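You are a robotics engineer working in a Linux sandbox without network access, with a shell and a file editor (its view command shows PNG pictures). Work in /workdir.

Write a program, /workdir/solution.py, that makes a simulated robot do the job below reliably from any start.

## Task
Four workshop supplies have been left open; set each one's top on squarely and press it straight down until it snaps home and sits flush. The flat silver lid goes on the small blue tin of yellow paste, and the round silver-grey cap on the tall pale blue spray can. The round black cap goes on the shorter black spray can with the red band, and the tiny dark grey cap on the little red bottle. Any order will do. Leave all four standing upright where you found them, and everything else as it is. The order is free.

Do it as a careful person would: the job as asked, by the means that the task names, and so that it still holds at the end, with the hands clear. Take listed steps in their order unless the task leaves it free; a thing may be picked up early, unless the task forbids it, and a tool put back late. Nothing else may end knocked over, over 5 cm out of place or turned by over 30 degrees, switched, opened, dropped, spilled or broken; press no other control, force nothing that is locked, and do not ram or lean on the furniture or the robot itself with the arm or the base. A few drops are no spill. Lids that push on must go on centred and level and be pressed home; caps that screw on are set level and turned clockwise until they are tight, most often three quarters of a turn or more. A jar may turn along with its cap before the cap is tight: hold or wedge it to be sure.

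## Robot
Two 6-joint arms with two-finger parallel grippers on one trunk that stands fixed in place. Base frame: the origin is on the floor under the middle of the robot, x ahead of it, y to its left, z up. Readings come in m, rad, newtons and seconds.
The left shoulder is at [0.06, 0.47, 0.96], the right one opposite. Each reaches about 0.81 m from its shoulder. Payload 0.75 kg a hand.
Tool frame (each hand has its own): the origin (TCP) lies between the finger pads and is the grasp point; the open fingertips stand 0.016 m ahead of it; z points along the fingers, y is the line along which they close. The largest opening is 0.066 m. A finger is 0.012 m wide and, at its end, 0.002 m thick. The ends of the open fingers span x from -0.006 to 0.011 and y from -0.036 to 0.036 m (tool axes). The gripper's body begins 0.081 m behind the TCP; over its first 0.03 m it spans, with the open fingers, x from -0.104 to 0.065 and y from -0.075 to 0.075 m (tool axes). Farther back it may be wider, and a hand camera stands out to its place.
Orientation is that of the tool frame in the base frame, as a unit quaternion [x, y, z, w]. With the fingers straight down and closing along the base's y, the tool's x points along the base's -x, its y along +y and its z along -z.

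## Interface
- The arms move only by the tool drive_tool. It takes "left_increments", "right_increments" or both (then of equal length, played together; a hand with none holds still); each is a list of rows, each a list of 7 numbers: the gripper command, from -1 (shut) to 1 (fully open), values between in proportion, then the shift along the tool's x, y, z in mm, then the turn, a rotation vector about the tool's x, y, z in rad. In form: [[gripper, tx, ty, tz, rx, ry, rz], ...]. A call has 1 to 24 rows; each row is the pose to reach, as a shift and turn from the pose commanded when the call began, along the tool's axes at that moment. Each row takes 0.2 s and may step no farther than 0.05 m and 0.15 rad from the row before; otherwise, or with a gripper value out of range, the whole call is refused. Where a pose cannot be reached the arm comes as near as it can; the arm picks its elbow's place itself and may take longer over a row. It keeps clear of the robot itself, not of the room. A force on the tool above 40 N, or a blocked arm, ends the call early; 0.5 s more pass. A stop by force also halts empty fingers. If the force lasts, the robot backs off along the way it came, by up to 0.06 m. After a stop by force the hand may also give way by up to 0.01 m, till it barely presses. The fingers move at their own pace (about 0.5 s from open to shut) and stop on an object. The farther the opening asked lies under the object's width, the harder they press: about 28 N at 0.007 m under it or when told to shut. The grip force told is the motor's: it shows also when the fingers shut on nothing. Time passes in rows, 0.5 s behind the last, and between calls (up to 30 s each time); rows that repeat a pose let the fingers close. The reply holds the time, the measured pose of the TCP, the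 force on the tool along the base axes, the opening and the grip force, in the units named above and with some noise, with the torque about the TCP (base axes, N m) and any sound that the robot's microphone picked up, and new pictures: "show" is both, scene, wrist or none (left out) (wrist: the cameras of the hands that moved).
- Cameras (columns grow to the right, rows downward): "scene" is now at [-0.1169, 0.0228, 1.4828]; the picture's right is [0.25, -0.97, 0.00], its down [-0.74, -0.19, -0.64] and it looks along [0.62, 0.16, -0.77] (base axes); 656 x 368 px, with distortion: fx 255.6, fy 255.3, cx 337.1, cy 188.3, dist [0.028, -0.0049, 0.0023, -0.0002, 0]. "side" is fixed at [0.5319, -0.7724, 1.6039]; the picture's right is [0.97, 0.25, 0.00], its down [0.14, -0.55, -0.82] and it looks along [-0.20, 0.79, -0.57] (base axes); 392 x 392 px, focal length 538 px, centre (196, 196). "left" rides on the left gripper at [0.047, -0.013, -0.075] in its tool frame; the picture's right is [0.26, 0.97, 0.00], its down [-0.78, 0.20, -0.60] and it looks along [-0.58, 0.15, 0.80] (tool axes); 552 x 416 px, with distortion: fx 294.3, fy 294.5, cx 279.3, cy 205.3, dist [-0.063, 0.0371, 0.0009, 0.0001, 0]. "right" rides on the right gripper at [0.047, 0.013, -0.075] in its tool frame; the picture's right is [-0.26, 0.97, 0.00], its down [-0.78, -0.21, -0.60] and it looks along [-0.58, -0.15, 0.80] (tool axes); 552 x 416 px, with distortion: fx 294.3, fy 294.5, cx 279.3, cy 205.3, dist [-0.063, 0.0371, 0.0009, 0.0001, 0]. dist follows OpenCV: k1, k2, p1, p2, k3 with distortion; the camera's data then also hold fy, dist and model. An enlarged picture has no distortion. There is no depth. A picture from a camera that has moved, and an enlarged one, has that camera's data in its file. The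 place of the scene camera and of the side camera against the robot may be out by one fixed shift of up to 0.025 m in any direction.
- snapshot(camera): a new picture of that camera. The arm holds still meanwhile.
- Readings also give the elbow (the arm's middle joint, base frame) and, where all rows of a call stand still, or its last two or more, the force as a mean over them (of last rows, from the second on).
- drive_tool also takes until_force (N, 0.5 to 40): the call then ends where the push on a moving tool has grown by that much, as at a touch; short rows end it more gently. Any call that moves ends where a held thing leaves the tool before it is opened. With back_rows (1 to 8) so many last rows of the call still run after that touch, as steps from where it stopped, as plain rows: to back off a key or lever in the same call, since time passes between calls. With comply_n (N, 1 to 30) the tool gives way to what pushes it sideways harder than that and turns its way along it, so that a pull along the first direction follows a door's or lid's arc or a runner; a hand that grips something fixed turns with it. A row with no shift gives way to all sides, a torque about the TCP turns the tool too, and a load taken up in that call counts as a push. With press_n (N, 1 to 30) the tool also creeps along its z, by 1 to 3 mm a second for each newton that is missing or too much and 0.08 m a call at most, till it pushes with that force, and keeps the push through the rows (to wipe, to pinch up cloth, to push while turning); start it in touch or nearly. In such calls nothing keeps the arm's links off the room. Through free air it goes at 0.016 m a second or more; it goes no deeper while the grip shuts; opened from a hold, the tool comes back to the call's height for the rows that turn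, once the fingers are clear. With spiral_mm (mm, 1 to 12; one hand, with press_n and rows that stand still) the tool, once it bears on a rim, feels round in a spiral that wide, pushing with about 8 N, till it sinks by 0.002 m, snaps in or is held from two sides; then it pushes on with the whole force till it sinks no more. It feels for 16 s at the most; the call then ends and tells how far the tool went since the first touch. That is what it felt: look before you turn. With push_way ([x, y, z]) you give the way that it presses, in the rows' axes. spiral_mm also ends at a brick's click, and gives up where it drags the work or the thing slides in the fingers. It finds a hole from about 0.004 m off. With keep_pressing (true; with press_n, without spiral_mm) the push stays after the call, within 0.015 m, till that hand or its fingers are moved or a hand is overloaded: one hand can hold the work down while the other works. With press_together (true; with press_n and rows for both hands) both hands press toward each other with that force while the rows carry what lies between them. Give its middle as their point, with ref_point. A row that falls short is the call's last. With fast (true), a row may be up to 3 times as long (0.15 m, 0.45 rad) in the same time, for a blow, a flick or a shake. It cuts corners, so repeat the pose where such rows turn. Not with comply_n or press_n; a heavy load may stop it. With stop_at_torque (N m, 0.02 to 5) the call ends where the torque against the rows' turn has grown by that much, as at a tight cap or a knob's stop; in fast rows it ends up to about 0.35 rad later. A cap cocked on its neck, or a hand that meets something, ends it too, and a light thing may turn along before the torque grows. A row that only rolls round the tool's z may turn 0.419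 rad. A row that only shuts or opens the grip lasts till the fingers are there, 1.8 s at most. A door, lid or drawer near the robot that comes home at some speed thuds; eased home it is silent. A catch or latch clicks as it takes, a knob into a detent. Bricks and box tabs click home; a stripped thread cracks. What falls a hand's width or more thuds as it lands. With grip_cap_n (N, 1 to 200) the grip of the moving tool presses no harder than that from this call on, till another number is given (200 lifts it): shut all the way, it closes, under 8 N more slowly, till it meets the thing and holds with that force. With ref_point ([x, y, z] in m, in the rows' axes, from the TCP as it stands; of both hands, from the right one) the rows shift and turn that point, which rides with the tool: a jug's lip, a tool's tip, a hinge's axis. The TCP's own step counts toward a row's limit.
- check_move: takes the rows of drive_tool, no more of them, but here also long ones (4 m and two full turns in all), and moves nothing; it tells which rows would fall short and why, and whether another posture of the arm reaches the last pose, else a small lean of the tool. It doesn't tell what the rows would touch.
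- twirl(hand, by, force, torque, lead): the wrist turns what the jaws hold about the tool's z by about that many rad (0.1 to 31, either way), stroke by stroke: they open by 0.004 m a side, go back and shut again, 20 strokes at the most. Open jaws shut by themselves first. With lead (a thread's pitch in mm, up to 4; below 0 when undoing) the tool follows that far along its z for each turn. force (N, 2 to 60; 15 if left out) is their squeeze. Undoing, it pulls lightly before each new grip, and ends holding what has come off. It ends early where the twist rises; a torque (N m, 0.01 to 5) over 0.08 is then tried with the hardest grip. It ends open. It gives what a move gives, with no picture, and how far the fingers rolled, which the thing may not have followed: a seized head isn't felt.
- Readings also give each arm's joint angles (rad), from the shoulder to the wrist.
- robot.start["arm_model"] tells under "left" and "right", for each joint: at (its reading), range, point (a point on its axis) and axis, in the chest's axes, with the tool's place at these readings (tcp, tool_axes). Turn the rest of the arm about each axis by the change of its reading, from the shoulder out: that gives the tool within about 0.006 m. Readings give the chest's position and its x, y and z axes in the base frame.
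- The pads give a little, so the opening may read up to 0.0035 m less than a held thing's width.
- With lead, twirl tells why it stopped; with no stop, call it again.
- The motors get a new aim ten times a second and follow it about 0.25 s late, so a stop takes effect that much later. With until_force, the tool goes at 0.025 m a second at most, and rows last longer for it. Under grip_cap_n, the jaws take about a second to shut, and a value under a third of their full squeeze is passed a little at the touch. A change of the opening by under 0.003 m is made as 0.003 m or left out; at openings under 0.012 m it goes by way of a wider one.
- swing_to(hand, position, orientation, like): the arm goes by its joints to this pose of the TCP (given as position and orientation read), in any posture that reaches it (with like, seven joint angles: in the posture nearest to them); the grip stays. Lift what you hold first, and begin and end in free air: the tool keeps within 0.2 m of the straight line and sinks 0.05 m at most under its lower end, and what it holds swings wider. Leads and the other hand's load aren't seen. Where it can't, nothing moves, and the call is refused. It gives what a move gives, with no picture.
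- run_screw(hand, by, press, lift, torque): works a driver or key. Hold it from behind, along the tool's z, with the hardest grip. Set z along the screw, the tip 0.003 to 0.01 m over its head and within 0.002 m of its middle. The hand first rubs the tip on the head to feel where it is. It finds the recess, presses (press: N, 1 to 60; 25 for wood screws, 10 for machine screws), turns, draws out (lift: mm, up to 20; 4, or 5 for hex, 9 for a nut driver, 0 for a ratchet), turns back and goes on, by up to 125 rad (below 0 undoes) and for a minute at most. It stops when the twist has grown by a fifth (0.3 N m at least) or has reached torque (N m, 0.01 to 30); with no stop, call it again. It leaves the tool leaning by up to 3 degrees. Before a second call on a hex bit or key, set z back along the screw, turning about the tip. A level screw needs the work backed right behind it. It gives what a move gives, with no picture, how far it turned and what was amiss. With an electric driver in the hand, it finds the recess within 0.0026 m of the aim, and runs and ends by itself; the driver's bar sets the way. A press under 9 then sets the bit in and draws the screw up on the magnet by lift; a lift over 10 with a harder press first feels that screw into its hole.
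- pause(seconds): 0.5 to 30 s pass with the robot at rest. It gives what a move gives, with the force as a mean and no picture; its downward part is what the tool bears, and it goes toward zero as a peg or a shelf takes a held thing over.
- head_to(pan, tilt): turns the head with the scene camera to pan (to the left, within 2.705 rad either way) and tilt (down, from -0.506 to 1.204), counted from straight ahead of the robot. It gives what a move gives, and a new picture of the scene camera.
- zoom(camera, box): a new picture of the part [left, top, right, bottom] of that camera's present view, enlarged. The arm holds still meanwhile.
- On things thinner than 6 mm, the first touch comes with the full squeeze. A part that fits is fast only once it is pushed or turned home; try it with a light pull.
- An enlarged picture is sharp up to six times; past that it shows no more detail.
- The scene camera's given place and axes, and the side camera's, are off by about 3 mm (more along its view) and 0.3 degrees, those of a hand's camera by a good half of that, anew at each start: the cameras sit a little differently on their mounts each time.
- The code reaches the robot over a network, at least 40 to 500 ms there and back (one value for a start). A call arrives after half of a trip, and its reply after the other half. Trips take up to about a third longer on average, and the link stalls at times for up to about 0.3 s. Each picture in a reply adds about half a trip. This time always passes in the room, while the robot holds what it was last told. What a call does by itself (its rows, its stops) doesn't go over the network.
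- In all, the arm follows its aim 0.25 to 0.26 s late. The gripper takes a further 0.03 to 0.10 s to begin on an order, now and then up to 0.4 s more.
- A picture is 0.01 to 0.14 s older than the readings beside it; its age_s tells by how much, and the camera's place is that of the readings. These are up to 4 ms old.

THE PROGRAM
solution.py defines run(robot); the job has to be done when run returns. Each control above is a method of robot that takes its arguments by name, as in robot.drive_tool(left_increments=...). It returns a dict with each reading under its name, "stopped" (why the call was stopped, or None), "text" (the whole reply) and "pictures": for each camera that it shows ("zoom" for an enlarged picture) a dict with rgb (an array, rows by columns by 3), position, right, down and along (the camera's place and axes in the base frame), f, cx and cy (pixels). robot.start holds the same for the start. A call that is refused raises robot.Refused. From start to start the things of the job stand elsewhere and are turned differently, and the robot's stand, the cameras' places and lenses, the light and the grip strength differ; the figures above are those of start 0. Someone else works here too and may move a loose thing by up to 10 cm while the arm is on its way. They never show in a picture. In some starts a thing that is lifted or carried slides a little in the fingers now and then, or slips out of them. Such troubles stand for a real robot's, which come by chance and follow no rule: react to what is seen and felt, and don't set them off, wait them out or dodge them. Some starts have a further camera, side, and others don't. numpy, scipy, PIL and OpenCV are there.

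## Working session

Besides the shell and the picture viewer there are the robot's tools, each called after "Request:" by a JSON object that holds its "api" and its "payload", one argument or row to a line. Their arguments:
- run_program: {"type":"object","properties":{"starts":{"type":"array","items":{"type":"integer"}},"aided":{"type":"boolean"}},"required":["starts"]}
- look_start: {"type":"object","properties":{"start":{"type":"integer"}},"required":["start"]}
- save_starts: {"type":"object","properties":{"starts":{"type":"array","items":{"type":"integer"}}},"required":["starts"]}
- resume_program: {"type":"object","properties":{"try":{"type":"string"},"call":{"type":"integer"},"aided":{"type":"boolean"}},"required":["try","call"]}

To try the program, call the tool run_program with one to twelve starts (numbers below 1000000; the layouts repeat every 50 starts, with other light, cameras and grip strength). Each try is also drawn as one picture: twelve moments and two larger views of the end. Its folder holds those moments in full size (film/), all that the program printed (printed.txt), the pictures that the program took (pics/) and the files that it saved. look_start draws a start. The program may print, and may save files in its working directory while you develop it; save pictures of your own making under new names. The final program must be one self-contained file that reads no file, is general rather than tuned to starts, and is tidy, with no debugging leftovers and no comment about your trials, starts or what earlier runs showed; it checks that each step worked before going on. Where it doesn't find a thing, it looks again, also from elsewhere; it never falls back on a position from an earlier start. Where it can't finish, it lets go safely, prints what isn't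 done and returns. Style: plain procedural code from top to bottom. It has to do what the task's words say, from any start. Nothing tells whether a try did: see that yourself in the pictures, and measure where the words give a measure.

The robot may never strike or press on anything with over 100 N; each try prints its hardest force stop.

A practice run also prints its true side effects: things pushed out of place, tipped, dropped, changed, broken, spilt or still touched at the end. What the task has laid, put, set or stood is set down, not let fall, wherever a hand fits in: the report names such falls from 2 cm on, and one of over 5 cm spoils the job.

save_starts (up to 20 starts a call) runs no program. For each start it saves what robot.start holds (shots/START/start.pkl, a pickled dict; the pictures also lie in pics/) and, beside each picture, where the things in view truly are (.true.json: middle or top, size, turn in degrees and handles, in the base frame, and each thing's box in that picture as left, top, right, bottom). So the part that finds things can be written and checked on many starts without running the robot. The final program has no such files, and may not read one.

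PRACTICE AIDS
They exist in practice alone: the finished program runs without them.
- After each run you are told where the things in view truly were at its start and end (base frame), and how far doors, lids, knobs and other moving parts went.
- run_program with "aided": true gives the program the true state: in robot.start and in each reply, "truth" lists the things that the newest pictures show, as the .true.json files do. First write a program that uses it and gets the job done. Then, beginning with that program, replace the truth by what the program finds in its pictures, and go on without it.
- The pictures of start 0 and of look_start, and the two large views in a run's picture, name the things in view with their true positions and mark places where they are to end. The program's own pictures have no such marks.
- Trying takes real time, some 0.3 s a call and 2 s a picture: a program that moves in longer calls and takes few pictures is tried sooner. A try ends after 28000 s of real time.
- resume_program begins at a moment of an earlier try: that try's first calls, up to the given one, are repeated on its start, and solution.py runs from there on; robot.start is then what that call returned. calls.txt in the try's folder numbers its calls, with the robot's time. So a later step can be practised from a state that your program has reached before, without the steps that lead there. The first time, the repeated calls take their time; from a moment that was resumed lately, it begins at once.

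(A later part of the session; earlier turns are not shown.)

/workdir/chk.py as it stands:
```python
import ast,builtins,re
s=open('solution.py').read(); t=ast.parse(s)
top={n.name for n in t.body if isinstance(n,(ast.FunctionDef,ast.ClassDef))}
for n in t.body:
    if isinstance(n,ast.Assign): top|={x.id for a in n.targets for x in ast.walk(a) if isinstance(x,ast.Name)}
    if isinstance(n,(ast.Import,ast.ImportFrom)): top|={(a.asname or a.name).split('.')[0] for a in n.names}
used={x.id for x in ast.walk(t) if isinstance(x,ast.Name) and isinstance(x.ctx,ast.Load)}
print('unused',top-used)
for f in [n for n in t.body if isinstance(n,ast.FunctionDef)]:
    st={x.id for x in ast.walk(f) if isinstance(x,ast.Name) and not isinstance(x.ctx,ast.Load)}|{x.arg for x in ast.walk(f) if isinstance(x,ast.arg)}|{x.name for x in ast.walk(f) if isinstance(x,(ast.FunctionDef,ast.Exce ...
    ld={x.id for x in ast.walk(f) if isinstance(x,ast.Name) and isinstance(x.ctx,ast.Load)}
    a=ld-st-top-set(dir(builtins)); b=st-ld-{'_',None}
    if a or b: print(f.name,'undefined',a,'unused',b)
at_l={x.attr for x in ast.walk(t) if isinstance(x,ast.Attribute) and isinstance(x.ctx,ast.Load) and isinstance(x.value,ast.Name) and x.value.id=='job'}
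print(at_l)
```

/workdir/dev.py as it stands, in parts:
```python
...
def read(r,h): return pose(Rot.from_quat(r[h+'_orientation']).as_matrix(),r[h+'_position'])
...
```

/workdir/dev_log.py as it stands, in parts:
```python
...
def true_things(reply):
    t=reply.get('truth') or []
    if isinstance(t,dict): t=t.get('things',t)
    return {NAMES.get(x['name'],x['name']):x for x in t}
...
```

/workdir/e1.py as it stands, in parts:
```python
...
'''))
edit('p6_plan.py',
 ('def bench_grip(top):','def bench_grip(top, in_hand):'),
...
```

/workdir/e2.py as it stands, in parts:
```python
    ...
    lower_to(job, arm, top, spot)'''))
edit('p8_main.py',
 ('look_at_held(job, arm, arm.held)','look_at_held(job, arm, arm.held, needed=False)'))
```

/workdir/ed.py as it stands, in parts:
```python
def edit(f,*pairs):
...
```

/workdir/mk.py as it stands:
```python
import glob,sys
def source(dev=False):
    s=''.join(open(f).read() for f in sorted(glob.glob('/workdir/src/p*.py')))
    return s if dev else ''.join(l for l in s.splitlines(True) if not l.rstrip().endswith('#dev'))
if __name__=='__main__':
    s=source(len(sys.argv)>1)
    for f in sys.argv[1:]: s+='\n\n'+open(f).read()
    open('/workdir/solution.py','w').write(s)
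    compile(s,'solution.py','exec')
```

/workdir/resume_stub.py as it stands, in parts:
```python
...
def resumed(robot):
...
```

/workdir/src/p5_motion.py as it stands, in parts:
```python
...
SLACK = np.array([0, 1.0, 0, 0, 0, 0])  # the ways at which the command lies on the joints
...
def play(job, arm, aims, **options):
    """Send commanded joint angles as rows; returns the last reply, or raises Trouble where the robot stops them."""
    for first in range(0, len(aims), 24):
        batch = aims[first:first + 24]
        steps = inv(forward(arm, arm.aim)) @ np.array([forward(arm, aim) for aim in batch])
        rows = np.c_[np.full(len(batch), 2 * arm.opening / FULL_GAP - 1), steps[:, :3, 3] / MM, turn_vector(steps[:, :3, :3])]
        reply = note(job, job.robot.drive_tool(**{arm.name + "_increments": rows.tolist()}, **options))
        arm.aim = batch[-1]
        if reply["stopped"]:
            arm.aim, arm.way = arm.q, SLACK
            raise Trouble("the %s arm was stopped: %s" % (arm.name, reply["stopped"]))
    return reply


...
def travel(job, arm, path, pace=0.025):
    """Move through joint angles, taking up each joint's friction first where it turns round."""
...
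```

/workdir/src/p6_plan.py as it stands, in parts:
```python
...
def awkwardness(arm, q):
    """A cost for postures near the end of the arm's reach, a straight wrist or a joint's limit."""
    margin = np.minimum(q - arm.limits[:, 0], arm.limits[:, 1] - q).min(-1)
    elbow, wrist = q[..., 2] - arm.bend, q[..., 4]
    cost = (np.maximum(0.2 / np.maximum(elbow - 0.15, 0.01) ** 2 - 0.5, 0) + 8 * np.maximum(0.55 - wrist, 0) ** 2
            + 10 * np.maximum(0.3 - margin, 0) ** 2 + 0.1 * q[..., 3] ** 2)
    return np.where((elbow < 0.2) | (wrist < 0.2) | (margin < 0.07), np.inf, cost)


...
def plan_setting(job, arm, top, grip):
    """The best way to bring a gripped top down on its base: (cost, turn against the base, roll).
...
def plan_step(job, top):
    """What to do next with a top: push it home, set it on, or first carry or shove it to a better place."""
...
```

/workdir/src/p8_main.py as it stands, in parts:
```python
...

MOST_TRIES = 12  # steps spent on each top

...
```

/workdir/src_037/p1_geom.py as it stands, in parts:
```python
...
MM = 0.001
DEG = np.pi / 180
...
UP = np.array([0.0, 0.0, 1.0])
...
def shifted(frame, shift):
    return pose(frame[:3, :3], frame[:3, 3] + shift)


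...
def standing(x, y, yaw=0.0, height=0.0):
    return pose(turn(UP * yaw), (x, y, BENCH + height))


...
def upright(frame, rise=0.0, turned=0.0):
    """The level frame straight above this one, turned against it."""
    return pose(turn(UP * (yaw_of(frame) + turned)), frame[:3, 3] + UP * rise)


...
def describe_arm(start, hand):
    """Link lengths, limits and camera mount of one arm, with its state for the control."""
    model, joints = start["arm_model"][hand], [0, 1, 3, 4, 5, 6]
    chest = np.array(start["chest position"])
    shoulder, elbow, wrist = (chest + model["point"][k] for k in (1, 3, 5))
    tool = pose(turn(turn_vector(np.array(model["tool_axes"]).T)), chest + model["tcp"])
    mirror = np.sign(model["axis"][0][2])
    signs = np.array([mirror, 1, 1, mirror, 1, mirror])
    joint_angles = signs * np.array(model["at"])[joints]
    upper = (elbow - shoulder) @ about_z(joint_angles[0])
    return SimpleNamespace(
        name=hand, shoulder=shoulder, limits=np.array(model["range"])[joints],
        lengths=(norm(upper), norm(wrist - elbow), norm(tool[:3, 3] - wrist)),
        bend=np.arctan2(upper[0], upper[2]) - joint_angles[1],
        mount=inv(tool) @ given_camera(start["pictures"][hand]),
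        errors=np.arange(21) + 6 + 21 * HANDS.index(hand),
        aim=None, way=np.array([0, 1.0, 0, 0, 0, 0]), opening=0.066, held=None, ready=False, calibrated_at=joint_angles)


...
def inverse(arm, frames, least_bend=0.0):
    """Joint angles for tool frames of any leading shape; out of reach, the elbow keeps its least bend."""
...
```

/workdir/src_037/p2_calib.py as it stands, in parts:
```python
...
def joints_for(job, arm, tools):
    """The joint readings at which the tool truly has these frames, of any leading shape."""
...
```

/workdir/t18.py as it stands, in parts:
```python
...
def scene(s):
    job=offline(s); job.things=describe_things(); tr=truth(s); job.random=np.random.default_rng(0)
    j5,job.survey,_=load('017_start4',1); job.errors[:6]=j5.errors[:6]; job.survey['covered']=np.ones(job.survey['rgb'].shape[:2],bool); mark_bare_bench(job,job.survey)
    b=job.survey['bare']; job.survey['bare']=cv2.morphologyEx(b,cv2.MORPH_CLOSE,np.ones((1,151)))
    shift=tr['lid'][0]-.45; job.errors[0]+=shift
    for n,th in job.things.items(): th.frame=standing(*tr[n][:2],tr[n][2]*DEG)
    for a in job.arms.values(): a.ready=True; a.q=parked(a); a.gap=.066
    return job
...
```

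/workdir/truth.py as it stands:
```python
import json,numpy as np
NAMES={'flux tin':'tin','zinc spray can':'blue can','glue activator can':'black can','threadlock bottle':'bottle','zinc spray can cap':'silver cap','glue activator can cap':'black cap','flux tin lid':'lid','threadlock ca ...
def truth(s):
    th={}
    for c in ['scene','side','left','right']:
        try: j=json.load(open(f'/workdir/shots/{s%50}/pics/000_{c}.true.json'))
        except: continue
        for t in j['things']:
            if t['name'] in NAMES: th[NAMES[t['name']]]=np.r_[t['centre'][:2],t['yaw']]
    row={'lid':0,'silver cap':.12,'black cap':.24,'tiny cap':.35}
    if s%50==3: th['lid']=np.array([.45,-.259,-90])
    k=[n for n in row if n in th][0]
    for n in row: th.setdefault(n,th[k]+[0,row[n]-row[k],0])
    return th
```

View /workdir/v/a.png

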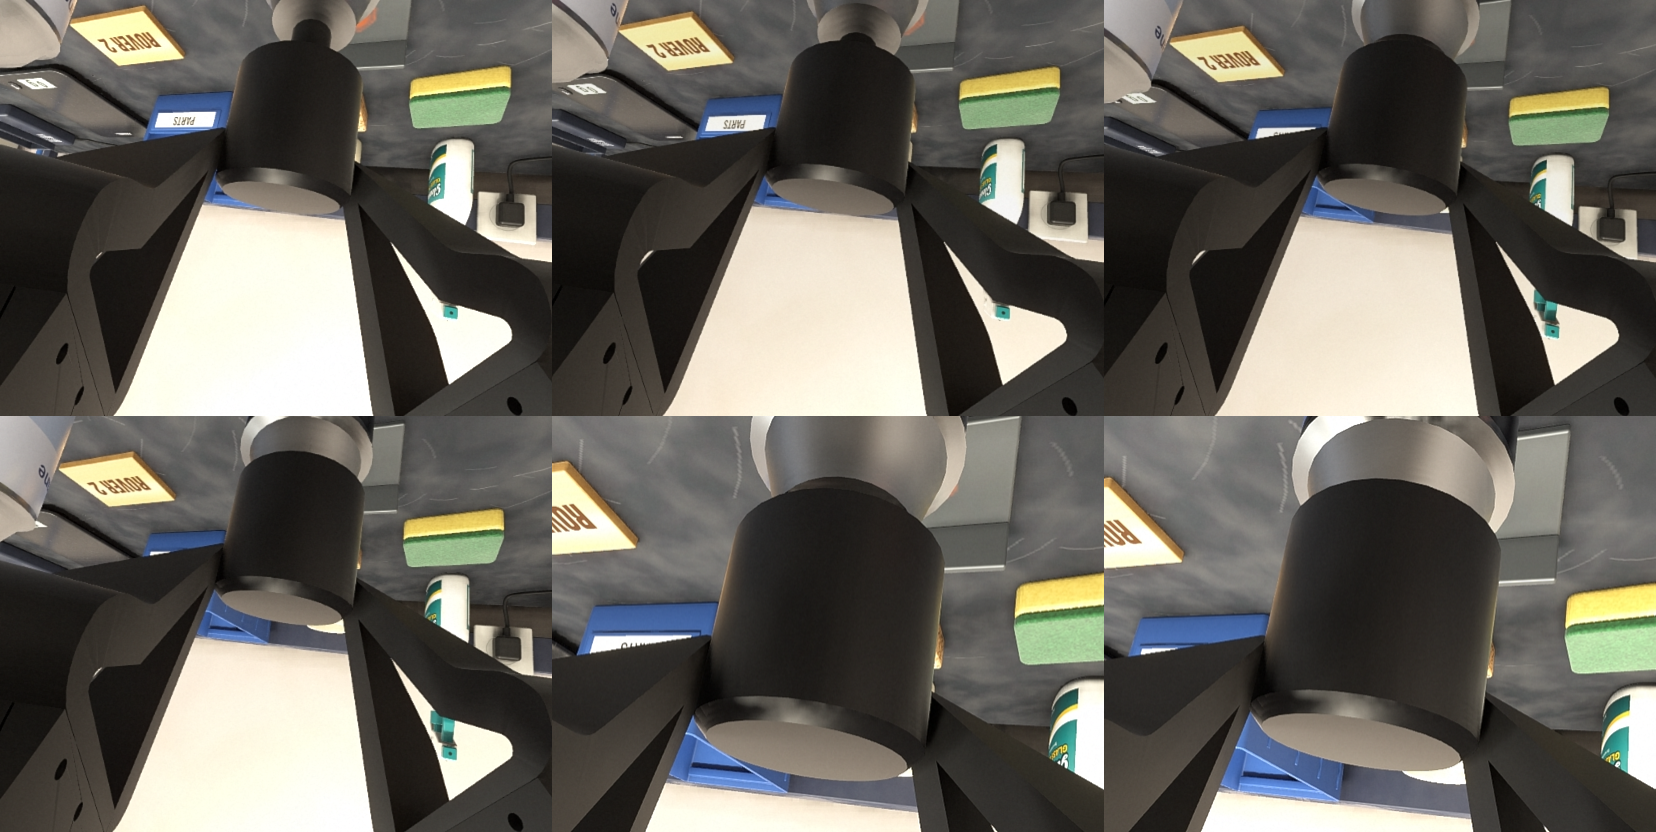

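```bash
cd /workdir && cat > solution.py <<'E'
def run(robot):
    s = robot.start
    print({k: s[k] for k in s if k.startswith('left') and k != 'left_elbow'}, s.get('heard'))
    for r in (robot.snapshot(camera='left'), robot.snapshot(camera='scene')):
        t = r.get('truth') or []
        if isinstance(t, dict): t = t.get('things', t)
        print([(x['name'], x['centre'], x.get('tilt')) for x in t if 'glue' in x['name']])
E
```

```text
(no output)
```

Request:
{"api": "resume_program", "payload": {
  "try": "039_start43",
  "call": 315,
  "aided": true
}}

```text
start 43: the program ran to its end; ended at 450 s after 2 calls; force stops 0; side effects: activator spray/cap is still touched; picture: runs/042_start43/film.png
truly, at the start (base frame, m): flux tin middle [0.622, -0.209, 0.908], turned -148.0 degrees; zinc spray can middle [0.551, 0.053, 0.988], turned 107.0 degrees; glue activator can middle [0.596, 0.181, 0.972], turned -12.0 degrees; threadlock bottle middle [0.554, 0.281, 0.925], turned 37.0 degrees; zinc spray can button middle [0.551, 0.053, 1.086], slid to -0.0 (shut 0.0, open 0.003); glue activator can cap middle [0.45, 0.119, 0.919], turned -90.0 degrees; threadlock cap middle [0.45, 0.229, 0.907], turned -90.0 degrees; glue activator can button middle [0.596, 0.181, 1.053], slid to -0.0 (shut 0.0, open 0.003); zinc spray can cap middle [0.45, -0.001, 0.919], turned -90.0 degrees
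truly, at the end (base frame, m): flux tin middle [0.621, -0.209, 0.908], turned -148.0 degrees; zinc spray can middle [0.551, 0.053, 0.988], turned 107.0 degrees; glue activator can middle [0.597, 0.18, 0.972], turned -12.0 degrees; threadlock bottle middle [0.554, 0.281, 0.925], turned 38.0 degrees; glue activator can cap middle [0.597, 0.18, 1.059], turned -153.0 degrees; glue activator can button middle [0.597, 0.18, 1.053], slid to -0.0 (shut 0.0, open 0.003); zinc spray can button middle [0.551, 0.053, 1.086], slid to -0.0 (shut 0.0, open 0.003); threadlock cap middle [0.554, 0.281, 0.947], turned -77.0 degrees; steel bracket middle [0.73, 0.169, 0.917], turned -90.0 degrees; zinc spray can cap middle [0.45, -0.001, 0.919], turned -90.0 degrees; sponge middle [0.85, 0.28, 0.916]; guide rail middle [0.68, 0.45, 0.907], turned -90.0 degrees; sanding block middle [0.88, 0.12, 0.915], turned -85.0 degrees; plywood sign middle [0.72, -0.09, 0.904], turned -90.0 degrees; top side bench drawer middle [0.652, 0.296, 0.721], slid to -0.0 (shut 0.0, open 0.42); spray bottle trigger middle [0.983, 0.31, 1.125], turned to -0.0 degrees (shut 0.0, open 20.0)
truly, parts that move: zinc spray can button slides from 0 (shut) to 3 (open) mm: -0 at the start, -0 to -0 on the way, -0 at the end; glue activator can button slides from 0 (shut) to 3 (open) mm: -0 at the start, -0 to -0 on the way, -0 at the end; desk fan vanes turns from 0 (shut) to 180 (open) degrees: 0 at the start, 0 to 0 on the way, 0 at the end; desk fan speed dial turns from 0 (shut) to 120 (open) degrees: 0 at the start, 0 to 0 on the way, 0 at the end; kitchen scale tare button slides from 0 (shut) to 2 (open) mm: -0 at the start, -0 to -0 on the way, -0 at the end; top side bench drawer slides from 0 (shut) to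 420 (open) mm: -0 at the start, -0 to -0 on the way, -0 at the end; middle side bench drawer slides from 0 (shut) to 420 (open) mm: 0 at the start, 0 to 0 on the way, 0 at the end; spray bottle trigger turns from 0 (shut) to 20 (open) degrees: -0 at the start, -0 to -0 on the way, -0 at the end
{'left_position': [0.5938, 0.1851, 1.0754], 'left_orientation': [0.204, 0.913, -0.102, 0.34], 'left_force': [-15.2, 7.1, 3.5], 'left_ft_torque': [-0.26, -0.35, -0.03], 'left_finger_gap': 0.0447, 'left_finger_force': 24.4, 'left_joint angles': [0.485, 0.405, 0.0, 1.122, 0.021, 0.89, 0.038], "left joints allow a turn about the tool's z of": [2.967, -2.967]} snap
[('glue activator can', [0.597, 0.18, 0.972], 0), ('glue activator can cap', [0.597, 0.18, 1.059], 1), ('glue activator can button', [0.597, 0.18, 1.053], None)]
[('glue activator can', [0.597, 0.18, 0.972], 0), ('glue activator can cap', [0.597, 0.18, 1.059], 1), ('glue activator can button', [0.597, 0.18, 1.053], None)]
```

```bash
cd /workdir && cp solution.py probe7.py; cp final_037.py solution.py; cat runs/042_start43/printed.txt
```

```text
{'left_position': [0.5938, 0.1851, 1.0754], 'left_orientation': [0.204, 0.913, -0.102, 0.34], 'left_force': [-15.2, 7.1, 3.5], 'left_ft_torque': [-0.26, -0.35, -0.03], 'left_finger_gap': 0.0447, 'left_finger_force': 24.4, 'left_joint angles': [0.485, 0.405, 0.0, 1.122, 0.021, 0.89, 0.038], "left joints allow a turn about the tool's z of": [2.967, -2.967]} snap
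[('glue activator can', [0.597, 0.18, 0.972], 0), ('glue activator can cap', [0.597, 0.18, 1.059], 1), ('glue activator can button', [0.597, 0.18, 1.053], None)]
[('glue activator can', [0.597, 0.18, 0.972], 0), ('glue activator can cap', [0.597, 0.18, 1.059], 1), ('glue activator can button', [0.597, 0.18, 1.053], None)]
```

```bash
cd /workdir && cp probe7.py solution.py
```

```text
(no output)
```

Request:
{"api": "resume_program", "payload": {
  "try": "039_start43",
  "call": 317,
  "aided": true
}}

```text
start 43: the program ran to its end; ended at 454 s after 2 calls; force stops 0; side effects: activator spray/cap is still touched; picture: runs/043_start43/film.png
truly, at the start (base frame, m): flux tin middle [0.622, -0.209, 0.908], turned -148.0 degrees; zinc spray can middle [0.551, 0.053, 0.988], turned 107.0 degrees; glue activator can middle [0.596, 0.181, 0.972], turned -12.0 degrees; threadlock bottle middle [0.554, 0.281, 0.925], turned 37.0 degrees; zinc spray can button middle [0.551, 0.053, 1.086], slid to -0.0 (shut 0.0, open 0.003); glue activator can cap middle [0.45, 0.119, 0.919], turned -90.0 degrees; threadlock cap middle [0.45, 0.229, 0.907], turned -90.0 degrees; glue activator can button middle [0.596, 0.181, 1.053], slid to -0.0 (shut 0.0, open 0.003); zinc spray can cap middle [0.45, -0.001, 0.919], turned -90.0 degrees
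truly, at the end (base frame, m): flux tin middle [0.621, -0.209, 0.908], turned -148.0 degrees; zinc spray can middle [0.551, 0.053, 0.988], turned 107.0 degrees; glue activator can middle [0.601, 0.187, 0.972], turned -13.0 degrees; threadlock bottle middle [0.554, 0.281, 0.925], turned 38.0 degrees; glue activator can cap middle [0.601, 0.187, 1.059], turned -154.0 degrees; zinc spray can button middle [0.551, 0.053, 1.086], slid to -0.0 (shut 0.0, open 0.003); threadlock cap middle [0.554, 0.281, 0.947], turned -77.0 degrees; steel bracket middle [0.73, 0.169, 0.917], turned -90.0 degrees; zinc spray can cap middle [0.45, -0.001, 0.919], turned -90.0 degrees; sponge middle [0.85, 0.28, 0.916]; guide rail middle [0.68, 0.45, 0.907], turned -90.0 degrees; sanding block middle [0.88, 0.12, 0.915], turned -85.0 degrees; plywood sign middle [0.72, -0.09, 0.904], turned -90.0 degrees; top side bench drawer middle [0.652, 0.296, 0.721], slid to -0.0 (shut 0.0, open 0.42); spray bottle trigger middle [0.983, 0.31, 1.125], turned to -0.0 degrees (shut 0.0, open 20.0); flux tin lid middle [0.621, -0.209, 0.92], turned -148.0 degrees
truly, parts that move: zinc spray can button slides from 0 (shut) to 3 (open) mm: -0 at the start, -0 to -0 on the way, -0 at the end; glue activator can button slides from 0 (shut) to 3 (open) mm: -0 at the start, -0 to -0 on the way, -0 at the end; top side bench drawer slides from 0 (shut) to 420 (open) mm: -0 at the start, -0 to -0 on the way, -0 at the end; spray bottle trigger turns from 0 (shut) to 20 (open) degrees: -0 at the start, -0 to -0 on the way, -0 at the end
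{'left_position': [0.5939, 0.1855, 1.0757], 'left_orientation': [0.202, 0.914, -0.103, 0.337], 'left_force': [-4.7, 1.9, 0.9], 'left_mean force': [-5.15, 2.18, 0.01], 'left_ft_torque': [0.08, 0.38, 0.03], 'left_finger_gap': 0.0596, 'left_finger_force': 0.7, 'left_joint angles': [0.482, 0.407, 0.0, 1.117, 0.026, 0.897, 0.038], "left joints allow a turn about the tool's z of": [2.967, -2.967]} None
[('glue activator can', [0.601, 0.187, 0.972], 1), ('glue activator can cap', [0.601, 0.187, 1.059], 1)]
[('glue activator can', [0.601, 0.187, 0.972], 1), ('glue activator can cap', [0.601, 0.187, 1.059], 1)]
```

```bash
cd /workdir && cp final_037.py solution.py; ls runs/043_start43/pics runs/042_start43/pics
```

```text
runs/042_start43/pics:
354_left.json
354_left.png
355_scene.json
355_scene.png

runs/043_start43/pics:
357_left.json
357_left.png
358_scene.json
358_scene.png
```

```bash
cd /workdir && python - <<'E'
import cv2,numpy as np,glob
a=[cv2.imread(f) for f in ('runs/042_start43/pics/354_left.png','runs/043_start43/pics/357_left.png')]
a=[cv2.resize((255*(x[:300,110:470]/255.)**.5).astype(np.uint8),None,fx=2.3,fy=2.3,interpolation=cv2.INTER_CUBIC) for x in a]
cv2.imwrite('v/a.png',np.hstack(a))
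E
sed -n 1,137p src/p3_shapes.py | grep -n "cap\"\|tip_height\|soft\|shoulder\|hover" 
```

```text
(no output)
```

View /workdir/v/a.png

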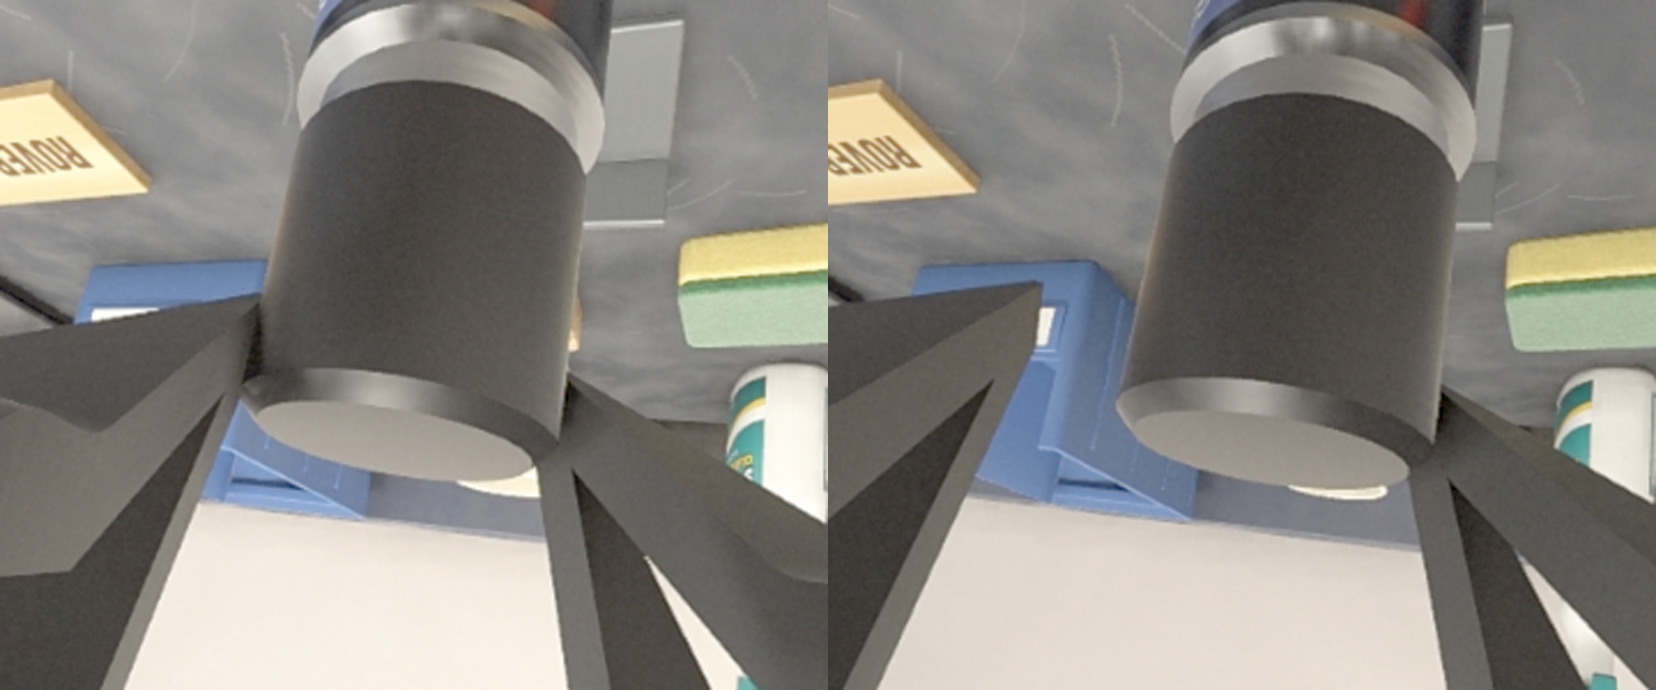

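```bash
cd /workdir && cat > probe8.py <<'E'
def state(job, tag):
    arm = job.arms['left']
    r = job.robot.snapshot(camera='scene'); t = true_things(r)
    c = t.get('black can'); k = t.get('black cap')
    print(tag, 'tip', arm.read[:3, 3] * 1000, 'gap %.1f' % (arm.gap * 1000), 'F', arm.force, 'can', c and (c['centre'], c.get('tilt')), 'cap', k and (k['centre'], k.get('tilt')))
def run(robot):
    job = resumed(robot); arm = job.arms['left']; arm.opening = 0.060
    state(job, 'start')
    play(job, arm, [arm.aim] * 10); state(job, 'waited')
    for k in range(7):
        travel(job, arm, [inverse(arm, shifted(arm.read, UP * 0.005))], 0.003); state(job, 'up')
E
python mk.py dev_log.py resume_stub.py probe8.py; grep -n "def describe_things" -A48 src/p3_shapes.py | cut -c1-200
```

```text
(no output)
```

Request:
{"api": "resume_program", "payload": {
  "try": "039_start43",
  "call": 317,
  "aided": true
}}

```text
start 43: the program ran to its end; ended at 466 s after 17 calls; force stops 0; side effects: none; picture: runs/044_start43/film.png
truly, at the start (base frame, m): flux tin middle [0.622, -0.209, 0.908], turned -148.0 degrees; zinc spray can middle [0.551, 0.053, 0.988], turned 107.0 degrees; glue activator can middle [0.596, 0.181, 0.972], turned -12.0 degrees; threadlock bottle middle [0.554, 0.281, 0.925], turned 37.0 degrees; zinc spray can button middle [0.551, 0.053, 1.086], slid to -0.0 (shut 0.0, open 0.003); glue activator can cap middle [0.45, 0.119, 0.919], turned -90.0 degrees; threadlock cap middle [0.45, 0.229, 0.907], turned -90.0 degrees; glue activator can button middle [0.596, 0.181, 1.053], slid to -0.0 (shut 0.0, open 0.003); zinc spray can cap middle [0.45, -0.001, 0.919], turned -90.0 degrees
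truly, at the end (base frame, m): flux tin middle [0.621, -0.209, 0.908], turned -148.0 degrees; zinc spray can middle [0.551, 0.053, 0.988], turned 107.0 degrees; glue activator can middle [0.602, 0.191, 0.972], turned -11.0 degrees; threadlock bottle middle [0.554, 0.281, 0.925], turned 38.0 degrees; glue activator can cap middle [0.602, 0.191, 1.058], turned -153.0 degrees; zinc spray can button middle [0.551, 0.053, 1.086], slid to -0.0 (shut 0.0, open 0.003); threadlock cap middle [0.554, 0.281, 0.947], turned -77.0 degrees; steel bracket middle [0.73, 0.169, 0.917], turned -90.0 degrees; zinc spray can cap middle [0.45, -0.001, 0.919], turned -90.0 degrees; sponge middle [0.85, 0.28, 0.916]; guide rail middle [0.68, 0.45, 0.907], turned -90.0 degrees; sanding block middle [0.88, 0.12, 0.915], turned -85.0 degrees; plywood sign middle [0.72, -0.09, 0.904], turned -90.0 degrees; spray bottle trigger middle [0.983, 0.31, 1.125], turned to -0.0 degrees (shut 0.0, open 20.0); top side bench drawer middle [0.652, 0.296, 0.721], slid to -0.0 (shut 0.0, open 0.42); flux tin lid middle [0.621, -0.209, 0.92], turned -148.0 degrees
truly, parts that move: zinc spray can button slides from 0 (shut) to 3 (open) mm: -0 at the start, -0 to -0 on the way, -0 at the end; glue activator can button slides from 0 (shut) to 3 (open) mm: -0 at the start, -0 to -0 on the way, -0 at the end; top side bench drawer slides from 0 (shut) to 420 (open) mm: -0 at the start, -0 to -0 on the way, -0 at the end; spray bottle trigger turns from 0 (shut) to 20 (open) degrees: -0 at the start, -0 to -0 on the way, -0 at the end
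start tip [ 593.9  185.5 1075.7] gap 59.6 F [-5.2  2.2  0. ] can ([0.601, 0.187, 0.972], 1) cap ([0.601, 0.187, 1.059], 1)
waited tip [ 594.2  185.7 1075.5] gap 59.6 F [-3.6  1.6  0.9] can ([0.601, 0.188, 0.972], 0) cap ([0.601, 0.187, 1.059], 1)
up tip [ 594.3  186.2 1079.1] gap 59.6 F [-15.    8.1  -7.5] can ([0.602, 0.189, 0.973], 2) cap ([0.601, 0.187, 1.059], 2)
up tip [ 593.9  186.5 1083.5] gap 59.6 F [-15.2   7.   -8. ] can ([0.601, 0.189, 0.973], 1) cap ([0.6, 0.188, 1.059], 1)
up tip [ 593.8  186.8 1088.6] gap 59.6 F [-15.1   7.5  -8.2] can ([0.601, 0.19, 0.973], 1) cap ([0.6, 0.188, 1.059], 1)
up tip [ 594.   186.8 1097.3] gap 59.6 F [-17.9   7.9  -8.8] can ([0.602, 0.191, 0.972], 0) cap ([0.602, 0.191, 1.058], 0)
up tip [ 593.6  186.6 1102.7] gap 59.6 F [-17.4  10.5  -9.2] can ([0.602, 0.191, 0.972], 0) cap ([0.602, 0.191, 1.058], 0)
up tip [ 593.8  187.  1108. ] gap 59.6 F [-18.4   8.9  -9.3] can ([0.602, 0.191, 0.972], 0) cap ([0.602, 0.191, 1.058], 0)
up tip [ 593.1  187.4 1113.5] gap 59.6 F [-19.2  10.   -9.4] can ([0.602, 0.191, 0.972], 0) cap ([0.602, 0.191, 1.058], 0)
```

```bash
cd /workdir && cp final_037.py solution.py; cat runs/044_start43/printed.txt
```

```text
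start tip [ 593.9  185.5 1075.7] gap 59.6 F [-5.2  2.2  0. ] can ([0.601, 0.187, 0.972], 1) cap ([0.601, 0.187, 1.059], 1)
waited tip [ 594.2  185.7 1075.5] gap 59.6 F [-3.6  1.6  0.9] can ([0.601, 0.188, 0.972], 0) cap ([0.601, 0.187, 1.059], 1)
up tip [ 594.3  186.2 1079.1] gap 59.6 F [-15.    8.1  -7.5] can ([0.602, 0.189, 0.973], 2) cap ([0.601, 0.187, 1.059], 2)
up tip [ 593.9  186.5 1083.5] gap 59.6 F [-15.2   7.   -8. ] can ([0.601, 0.189, 0.973], 1) cap ([0.6, 0.188, 1.059], 1)
up tip [ 593.8  186.8 1088.6] gap 59.6 F [-15.1   7.5  -8.2] can ([0.601, 0.19, 0.973], 1) cap ([0.6, 0.188, 1.059], 1)
up tip [ 594.   186.8 1097.3] gap 59.6 F [-17.9   7.9  -8.8] can ([0.602, 0.191, 0.972], 0) cap ([0.602, 0.191, 1.058], 0)
up tip [ 593.6  186.6 1102.7] gap 59.6 F [-17.4  10.5  -9.2] can ([0.602, 0.191, 0.972], 0) cap ([0.602, 0.191, 1.058], 0)
up tip [ 593.8  187.  1108. ] gap 59.6 F [-18.4   8.9  -9.3] can ([0.602, 0.191, 0.972], 0) cap ([0.602, 0.191, 1.058], 0)
up tip [ 593.1  187.4 1113.5] gap 59.6 F [-19.2  10.   -9.4] can ([0.602, 0.191, 0.972], 0) cap ([0.602, 0.191, 1.058], 0)
```

```bash
cd /workdir && cat t18.py | head -30; grep -n "def describe_things" -A45 src/p*.py | cut -d- -f3- | cut -c1-190
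```

```text
import mk
from core import *
exec(compile(mk.source(True),'core_src','exec'))
from truth import truth
import multiprocessing as mp
cv2.setNumThreads(1)
def scene(s):
    job=offline(s); job.things=describe_things(); tr=truth(s); job.random=np.random.default_rng(0)
    j5,job.survey,_=load('017_start4',1); job.errors[:6]=j5.errors[:6]; job.survey['covered']=np.ones(job.survey['rgb'].shape[:2],bool); mark_bare_bench(job,job.survey)
    b=job.survey['bare']; job.survey['bare']=cv2.morphologyEx(b,cv2.MORPH_CLOSE,np.ones((1,151)))
    shift=tr['lid'][0]-.45; job.errors[0]+=shift
    for n,th in job.things.items(): th.frame=standing(*tr[n][:2],tr[n][2]*DEG)
    for a in job.arms.values(): a.ready=True; a.q=parked(a); a.gap=.066
    return job
def one(s):
    job=scene(s); o='%2d'%s; t=time.time()
    for n in ('lid','tiny cap','black cap','silver cap'):
        top=job.things[n]; p=plan_step(job,top)
        if not np.isfinite(p.cost): o+=' | NONE'; continue
        o+=' |'+p.text
        if not p.setting:
            top.in_hand=inv(p.grip); top.frame=free_spot(job,p.arm,top,top.in_hand)[1]; top.tries=1; p=plan_step(job,top); o+=' M(%3.0f %3.0f %3.0f)'%(*top.frame[:2,3]/MM,yaw_of(top.frame)/DEG)+p.text
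        r=plan_setting(job,p.arm,top,p.grip)[2]
        if r: o+=' ROLL%.0f'%(r/DEG)
        top.frame=shifted(top.base.frame,UP*top.seat); top.level=top.seat
        p=plan_step(job,top); o+=' %3.1f'%(p.cost) if p.pushing else ' NONE'
    return o+' %.1f'%(time.time()-t)
if __name__=='__main__':
    for o in mp.Pool(2).map(one,[int(a) for a in sys.argv[1:]] or range(30)): print(o)
src/p4_find.py:153:def describe_things():
    """The four supplies and their tops, large ones first; lengths in mm.

    A thing's bulk lists how far it stands out from a core rectangle, and up to what height.
    A tint lists what is positive where a picture has the thing's colour, from the logarithms
    of red, green and blue against the bench's."""
    def thing(name, parts, bulk, yaws, least_score, swatch_height, tint, lifted=None, cover=None, prints=(), core=(0, 0)):
        size = np.vstack([part.points for part in parts]).max(0)
        swatch = np.vstack([ring(swatch_height * MM, 1, 1, 1)[::2] * (*share * size[:2], 1) for share in (0.8, 0.5)])
        skin = np.linspace(*(cover or lifted or parts)[0].edges.transpose(1, 0, 2), 5).reshape(-1, 3)
        return name, SimpleNamespace(
            name=name, parts=parts, lifted=lifted or parts, cover=cover, prints=prints, skin=skin[::len(skin) // 60 | 1],
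            bulk=np.array(bulk) * MM, core=np.array(core) * MM, radius=(norm(core) + bulk[0][0]) * MM, height=bulk[-1][1] * MM,
            yaws=yaws, least_score=least_score, swatch=swatch, tint=tint,
            frame=None, level=0.0, swell=np.zeros(2), seen=False, searches=0, doubted=None, disproved=[], carried=False)

    def button(top):
        return lathe((7.3, top - 11.3), (7.3, top - 1), (6.3, top))

    things = dict([
        thing("blue can", [lathe((32, 0), (32, 153.4)), lathe((32, 153.4), (32, 156), (25.6, 166), (16.2, 174)),
                           lathe((16.2, 174), (16.2, 177)), button(192)], [(32, 163), (20, 177), (8, 192)],
              1, 0.47, 120, lambda r, g, b: (g - 0.35, b - r + 0.25)),
        thing("black can", [lathe((24.8, 0), (24.8, 123.8), (20.9, 125.9)), lathe((20.9, 125.9), (15.9, 144)), button(159)],
              [(25, 126), (19, 144), (8, 159)], 1, 0.46, 90, lambda r, g, b: (0.45 - np.minimum(r, g),)),
        thing("tin", [plate(56, 32, 16.85, 16.9)], [(5, 17)], 30, 0.8, 17, lambda r, g, b: (g - 0.4, g - b - 0.25), core=(28, 16)),
        thing("bottle", [rounded_box(22, 16, 0, 40.2, 5), lathe((3.55, 40.2), (1.3, 50))], [(12, 40), (4, 50)],
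              10, 0.57, 36, lambda r, g, b: (r - 0.3, r - g - 0.1)),
        thing("silver cap", [lathe((25, 0), (25, 35), (22, 38))], [(25, 38)], 1, 0.52, 38, lambda r, g, b: (g - 0.2,),
              [lathe((25, -5.25), (25, 35), (22, 38))]),
        thing("black cap", [lathe((23, 0), (23, 35), (20.1, 38))], [(23, 38)], 1, 0.52, 38, lambda r, g, b: (0.25 - g,),
              [lathe((23, -4.55), (23, 35), (20.1, 38))]),
        thing("lid", [plate(64.8, 40.8, 4.3, 4.35)], [(5, 5)], 30, 0.78, 5, lambda r, g, b: (g - 0.35, 0.4 - np.abs(r - b)),
              cover=[plate(67, 43, -0.5, 5)], prints=[lettering(way, 5) for way in (1, -1)], core=(29, 17)),
        thing("tiny cap", [lathe((8, 0), (7, 14))], [(8, 14)],
              1, 0.6, 14, lambda r, g, b: (0.75 - g, g + 0.15, 0.4 - np.abs(r - b)))])
    for name, base, seat, shoulder, width, hover, tip_height, pitch, soft in (
            ("lid", "tin", 17.5, 0, 42, 16, 1.1, 15, False), ("tiny cap", "bottle", 40, 40.2, 15.6, 15, 5.5, 15, False),
            ("black cap", "black can", 139, 125, 46, 10, 18, 30, True), ("silver cap", "blue can", 172, 167, 50, 10, 18, 30, True)):
        vars(things[name]).update(base=things[base], seat=seat * MM, shoulder=shoulder * MM, width=width * MM, hover=hover * MM,
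                                  tip_height=tip_height * MM, pitch=pitch * DEG, soft=soft,
                                  done=False, pushed=False, tries=0, failures=0)
    return things
```

```bash
cd /workdir && python - <<'E'
from ed import edit
edit('p1_geom.py',("opening=0.066, held=None, ready=False, calibrated_at=joint_angles)","opening=0.066, held=None, ready=False, calibrated_at=joint_angles,\n        stretch_cost=0.2)"))
edit('p6_plan.py',("np.maximum(0.2 / np.maximum(elbow - 0.15, 0.01) ** 2 - 0.5, 0)","np.maximum(arm.stretch_cost / np.maximum(elbow - 0.15, 0.01) ** 2 - 0.5, 0)"))
E
cat > t68.py <<'E'
from t18 import *
def show(job,top):
    for c in (.2,.6,1.8):
        for a in job.arms.values(): a.stretch_cost=c
        p=plan_step(job,top); o='   c%.1f %s %s'%(c,'set' if p.setting else 'move',p.text)
        if p.setting:
            _,t,r=plan_setting(job,p.arm,top,p.grip)
            q=joints_for(job,p.arm,[upright(top.base.frame,h,t)@p.grip for h in (top.seat,top.base.height+top.hover+6*MM)])
            o+=' elbow %s wrist %s'%(q[:,2]-p.arm.bend,q[:,4])
        print(o)
job=scene(5)
P={'tin':(.489,-.225,-44),'blue can':(.604,-.025,0),'black can':(.58,.078,0),'bottle':(.557,.244,130),'black cap':(.419,.03,0),'tiny cap':(.419,.14,0),'silver cap':(.419,-.09,0),'lid':(.419,-.21,-90)}
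for n,(x,y,a) in P.items(): job.things[n].frame=standing(x,y,a*DEG)
for n in ('lid','tiny cap','black cap'):
    t=job.things[n]; t.frame=shifted(t.base.frame,UP*t.seat); t.level=t.seat
for xy in ((.604,-.025),(.67,-.121),(.64,0),(.56,0)):
    job.things['blue can'].frame=standing(*xy); print(xy); show(job,job.things['silver cap'])
E
python t68.py
```

```text
(0.604, -0.025)
   c0.2 set r  0 p 60 r  0 h -35 c 2.6 elbow [0.62 0.41] wrist [0.65 0.81]
   c0.6 set r  0 p 63 r  0 h -20 c 5.2 elbow [0.71 0.55] wrist [0.54 0.68]
   c1.8 set r  0 p 69 r  0 h  85 c 9.8 elbow [0.83 0.7 ] wrist [0.36 0.49]
(0.67, -0.121)
   c0.2 set r  0 p 60 r  0 h -35 c 2.6 elbow [0.62 0.41] wrist [0.65 0.81]
   c0.6 set r  0 p 63 r  0 h -20 c 5.2 elbow [0.72 0.55] wrist [0.54 0.68]
   c1.8 set r  0 p 69 r  0 h  85 c 9.8 elbow [0.83 0.7 ] wrist [0.36 0.49]
(0.64, 0)
   c0.2 set r  0 p 72 r  0 h -30 c15.3 elbow [0.49 0.23] wrist [0.45 0.63]
   c0.6 set r  0 p 72 r  0 h -20 c35.5 elbow [0.49 0.23] wrist [0.45 0.63]
   c1.8 set r  0 p 72 r  0 h  85 c96.3 elbow [0.49 0.23] wrist [0.45 0.63]
(0.56, 0)
   c0.2 set r  0 p 60 r  0 h -35 c 1.3 elbow [0.77 0.6 ] wrist [0.59 0.73]
   c0.6 set r  0 p 60 r  0 h -20 c 3.0 elbow [0.77 0.6 ] wrist [0.59 0.73]
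   c1.8 set r  0 p 63 r  0 h  10 c 7.6 elbow [0.84 0.7 ] wrist [0.49 0.62]
```

```bash
cd /workdir && python - <<'E'
from ed import edit
edit('p5_motion.py',("""            arm.aim, arm.way = arm.q, SLACK
""","""            arm.aim, arm.way = arm.q, SLACK
            if "force" in reply["stopped"]:  # a stretched arm's friction alone can read that high, so bend it more
                arm.stretch_cost = min(2 * arm.stretch_cost, 0.8)
"""))
edit('p8_main.py',("MOST_TRIES = 12","MOST_TRIES = 16"))
E
for d in runs/02[89]* runs/03[0-6]*; do [ -f $d/log.txt ] && python t38.py ${d#runs/}; done 2>/dev/null | sort -u | grep "<" | cut -c1-230
```

```text
029_start74: blaH[10mm 23d] <the black cap has turned too>H <the black can does not show> <the left arm finds no clear> <the left arm finds no clear> <the left arm finds no clear> <the left arm finds no clear> <the left arm finds 
030_start159: lid <FORCE> tin bla sil OK 598s
030_start174: lid <DROP> lid <DROP> tin blaH silH FAIL 612s
033_start174: lid(move) lid[2mm -1d] <DROP> lid FAIL 504s
034_start201: lidH <the tin does not show 173.40> lid tin bla silH OK 867s
034_start202: lidH <the tin has been moved 131.50> <the lid is not in the> lid tinH bla silH OK 631s
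034_start208: lid <DROP> lid(push) <the lid lies off centre 199.70> lid tin bla silH OK 784s
034_start210: lid[2mm -0d] <DROP> lid tin bla sil OK 670s
036_start255: lid(move) <DROP> lid tin bla sil[2mm -2d]H OK 633s
036_start261: lid <DROP> lid tin bla sil OK 708s
036_start270: lid[2mm 0d][15mm 22d][15mm -0d] lid(push) <the lid lies off centre 298.70> lid tin bla silH OK 894s
```

```bash
cd /workdir && python mk.py && python chk.py; diff final_037.py solution.py
```

```text
unused {'run'}
{'top', 'survey', 'random', 'tops', 'arms', 'latest', 'spread', 'things', 'errors', 'robot'}
169c169,170
<         aim=None, way=np.array([0, 1.0, 0, 0, 0, 0]), opening=0.066, held=None, ready=False, calibrated_at=joint_angles)
---
>         aim=None, way=np.array([0, 1.0, 0, 0, 0, 0]), opening=0.066, held=None, ready=False, calibrated_at=joint_angles,
>         stretch_cost=0.2)
789a791,792
>             if "force" in reply["stopped"]:  # a stretched arm's friction alone can read that high, so bend it more
>                 arm.stretch_cost = min(2 * arm.stretch_cost, 0.8)
975c978
<     cost = (np.maximum(0.2 / np.maximum(elbow - 0.15, 0.01) ** 2 - 0.5, 0) + 8 * np.maximum(0.55 - wrist, 0) ** 2
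---
>     cost = (np.maximum(arm.stretch_cost / np.maximum(elbow - 0.15, 0.01) ** 2 - 0.5, 0) + 8 * np.maximum(0.55 - wrist, 0) ** 2
1499c1502
< MOST_TRIES = 12  # steps spent on each top
---
> MOST_TRIES = 16  # steps spent on each top
```

Request:
{"api": "run_program", "payload": {
  "starts": [47]
}}

```text
start 47: the program ran to its end; ended at 669 s after 477 calls; force stops 0; side effects: none; picture: runs/045_start47/film.png
truly, at the start (base frame, m): flux tin middle [0.489, -0.225, 0.908], turned -44.0 degrees; zinc spray can middle [0.604, -0.025, 0.988], turned 91.0 degrees; glue activator can middle [0.58, 0.078, 0.972], turned -125.0 degrees; threadlock bottle middle [0.557, 0.244, 0.925], turned 130.0 degrees; glue activator can cap middle [0.419, 0.03, 0.919], turned -90.0 degrees; threadlock cap middle [0.419, 0.14, 0.907], turned -90.0 degrees; glue activator can button middle [0.58, 0.078, 1.053], slid to -0.0 (shut 0.0, open 0.003); zinc spray can cap middle [0.419, -0.09, 0.919], turned -90.0 degrees; zinc spray can button middle [0.604, -0.025, 1.086], slid to -0.0 (shut 0.0, open 0.003); flux tin lid middle [0.419, -0.21, 0.902], turned -90.0 degrees
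truly, at the end (base frame, m): flux tin middle [0.489, -0.225, 0.908], turned -42.0 degrees; zinc spray can middle [0.605, -0.025, 0.988], turned 92.0 degrees; glue activator can middle [0.58, 0.078, 0.972], turned -125.0 degrees; threadlock bottle middle [0.558, 0.244, 0.925], turned 130.0 degrees; flux tin lid middle [0.489, -0.225, 0.92], turned -45.0 degrees; threadlock cap middle [0.558, 0.244, 0.947], turned 174.0 degrees
truly, parts that move: glue activator can button slides from 0 (shut) to 3 (open) mm: -0 at the start, -0 to -0 on the way, -0 at the end; zinc spray can button slides from 0 (shut) to 3 (open) mm: -0 at the start, -0 to -0 on the way, -0 at the end; desk fan vanes turns from 0 (shut) to 180 (open) degrees: 0 at the start, 0 to 0 on the way, 0 at the end; desk fan speed dial turns from 0 (shut) to 120 (open) degrees: 0 at the start, 0 to 0 on the way, 0 at the end; kitchen scale tare button slides from 0 (shut) to 2 (open) mm: -0 at the start, -0 to -0 on the way, -0 at the end; top side bench drawer slides from 0 (shut) to 420 (open) mm: -0 at the start, -0 to -0 on the way, -0 at the end; middle side bench drawer slides from 0 (shut) to 420 (open) mm: 0 at the start, 0 to 0 on the way, 0 at the end
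The lid is fast on the tin.
The tiny cap is fast on the bottle.
The black cap is fast on the black can.
The silver cap is fast on the blue can.
```

```bash
cd /workdir && cp solution.py final_045.py && rm -rf src_045 && cp -r src src_045 && cat > probe9.py <<'E'
_describe_arm = describe_arm
def describe_arm(start, hand):
    arm = _describe_arm(start, hand); arm.stretch_cost = 0.8
    return arm
E
python mk.py dev_log.py probe9.py
```

```text
(no output)
```

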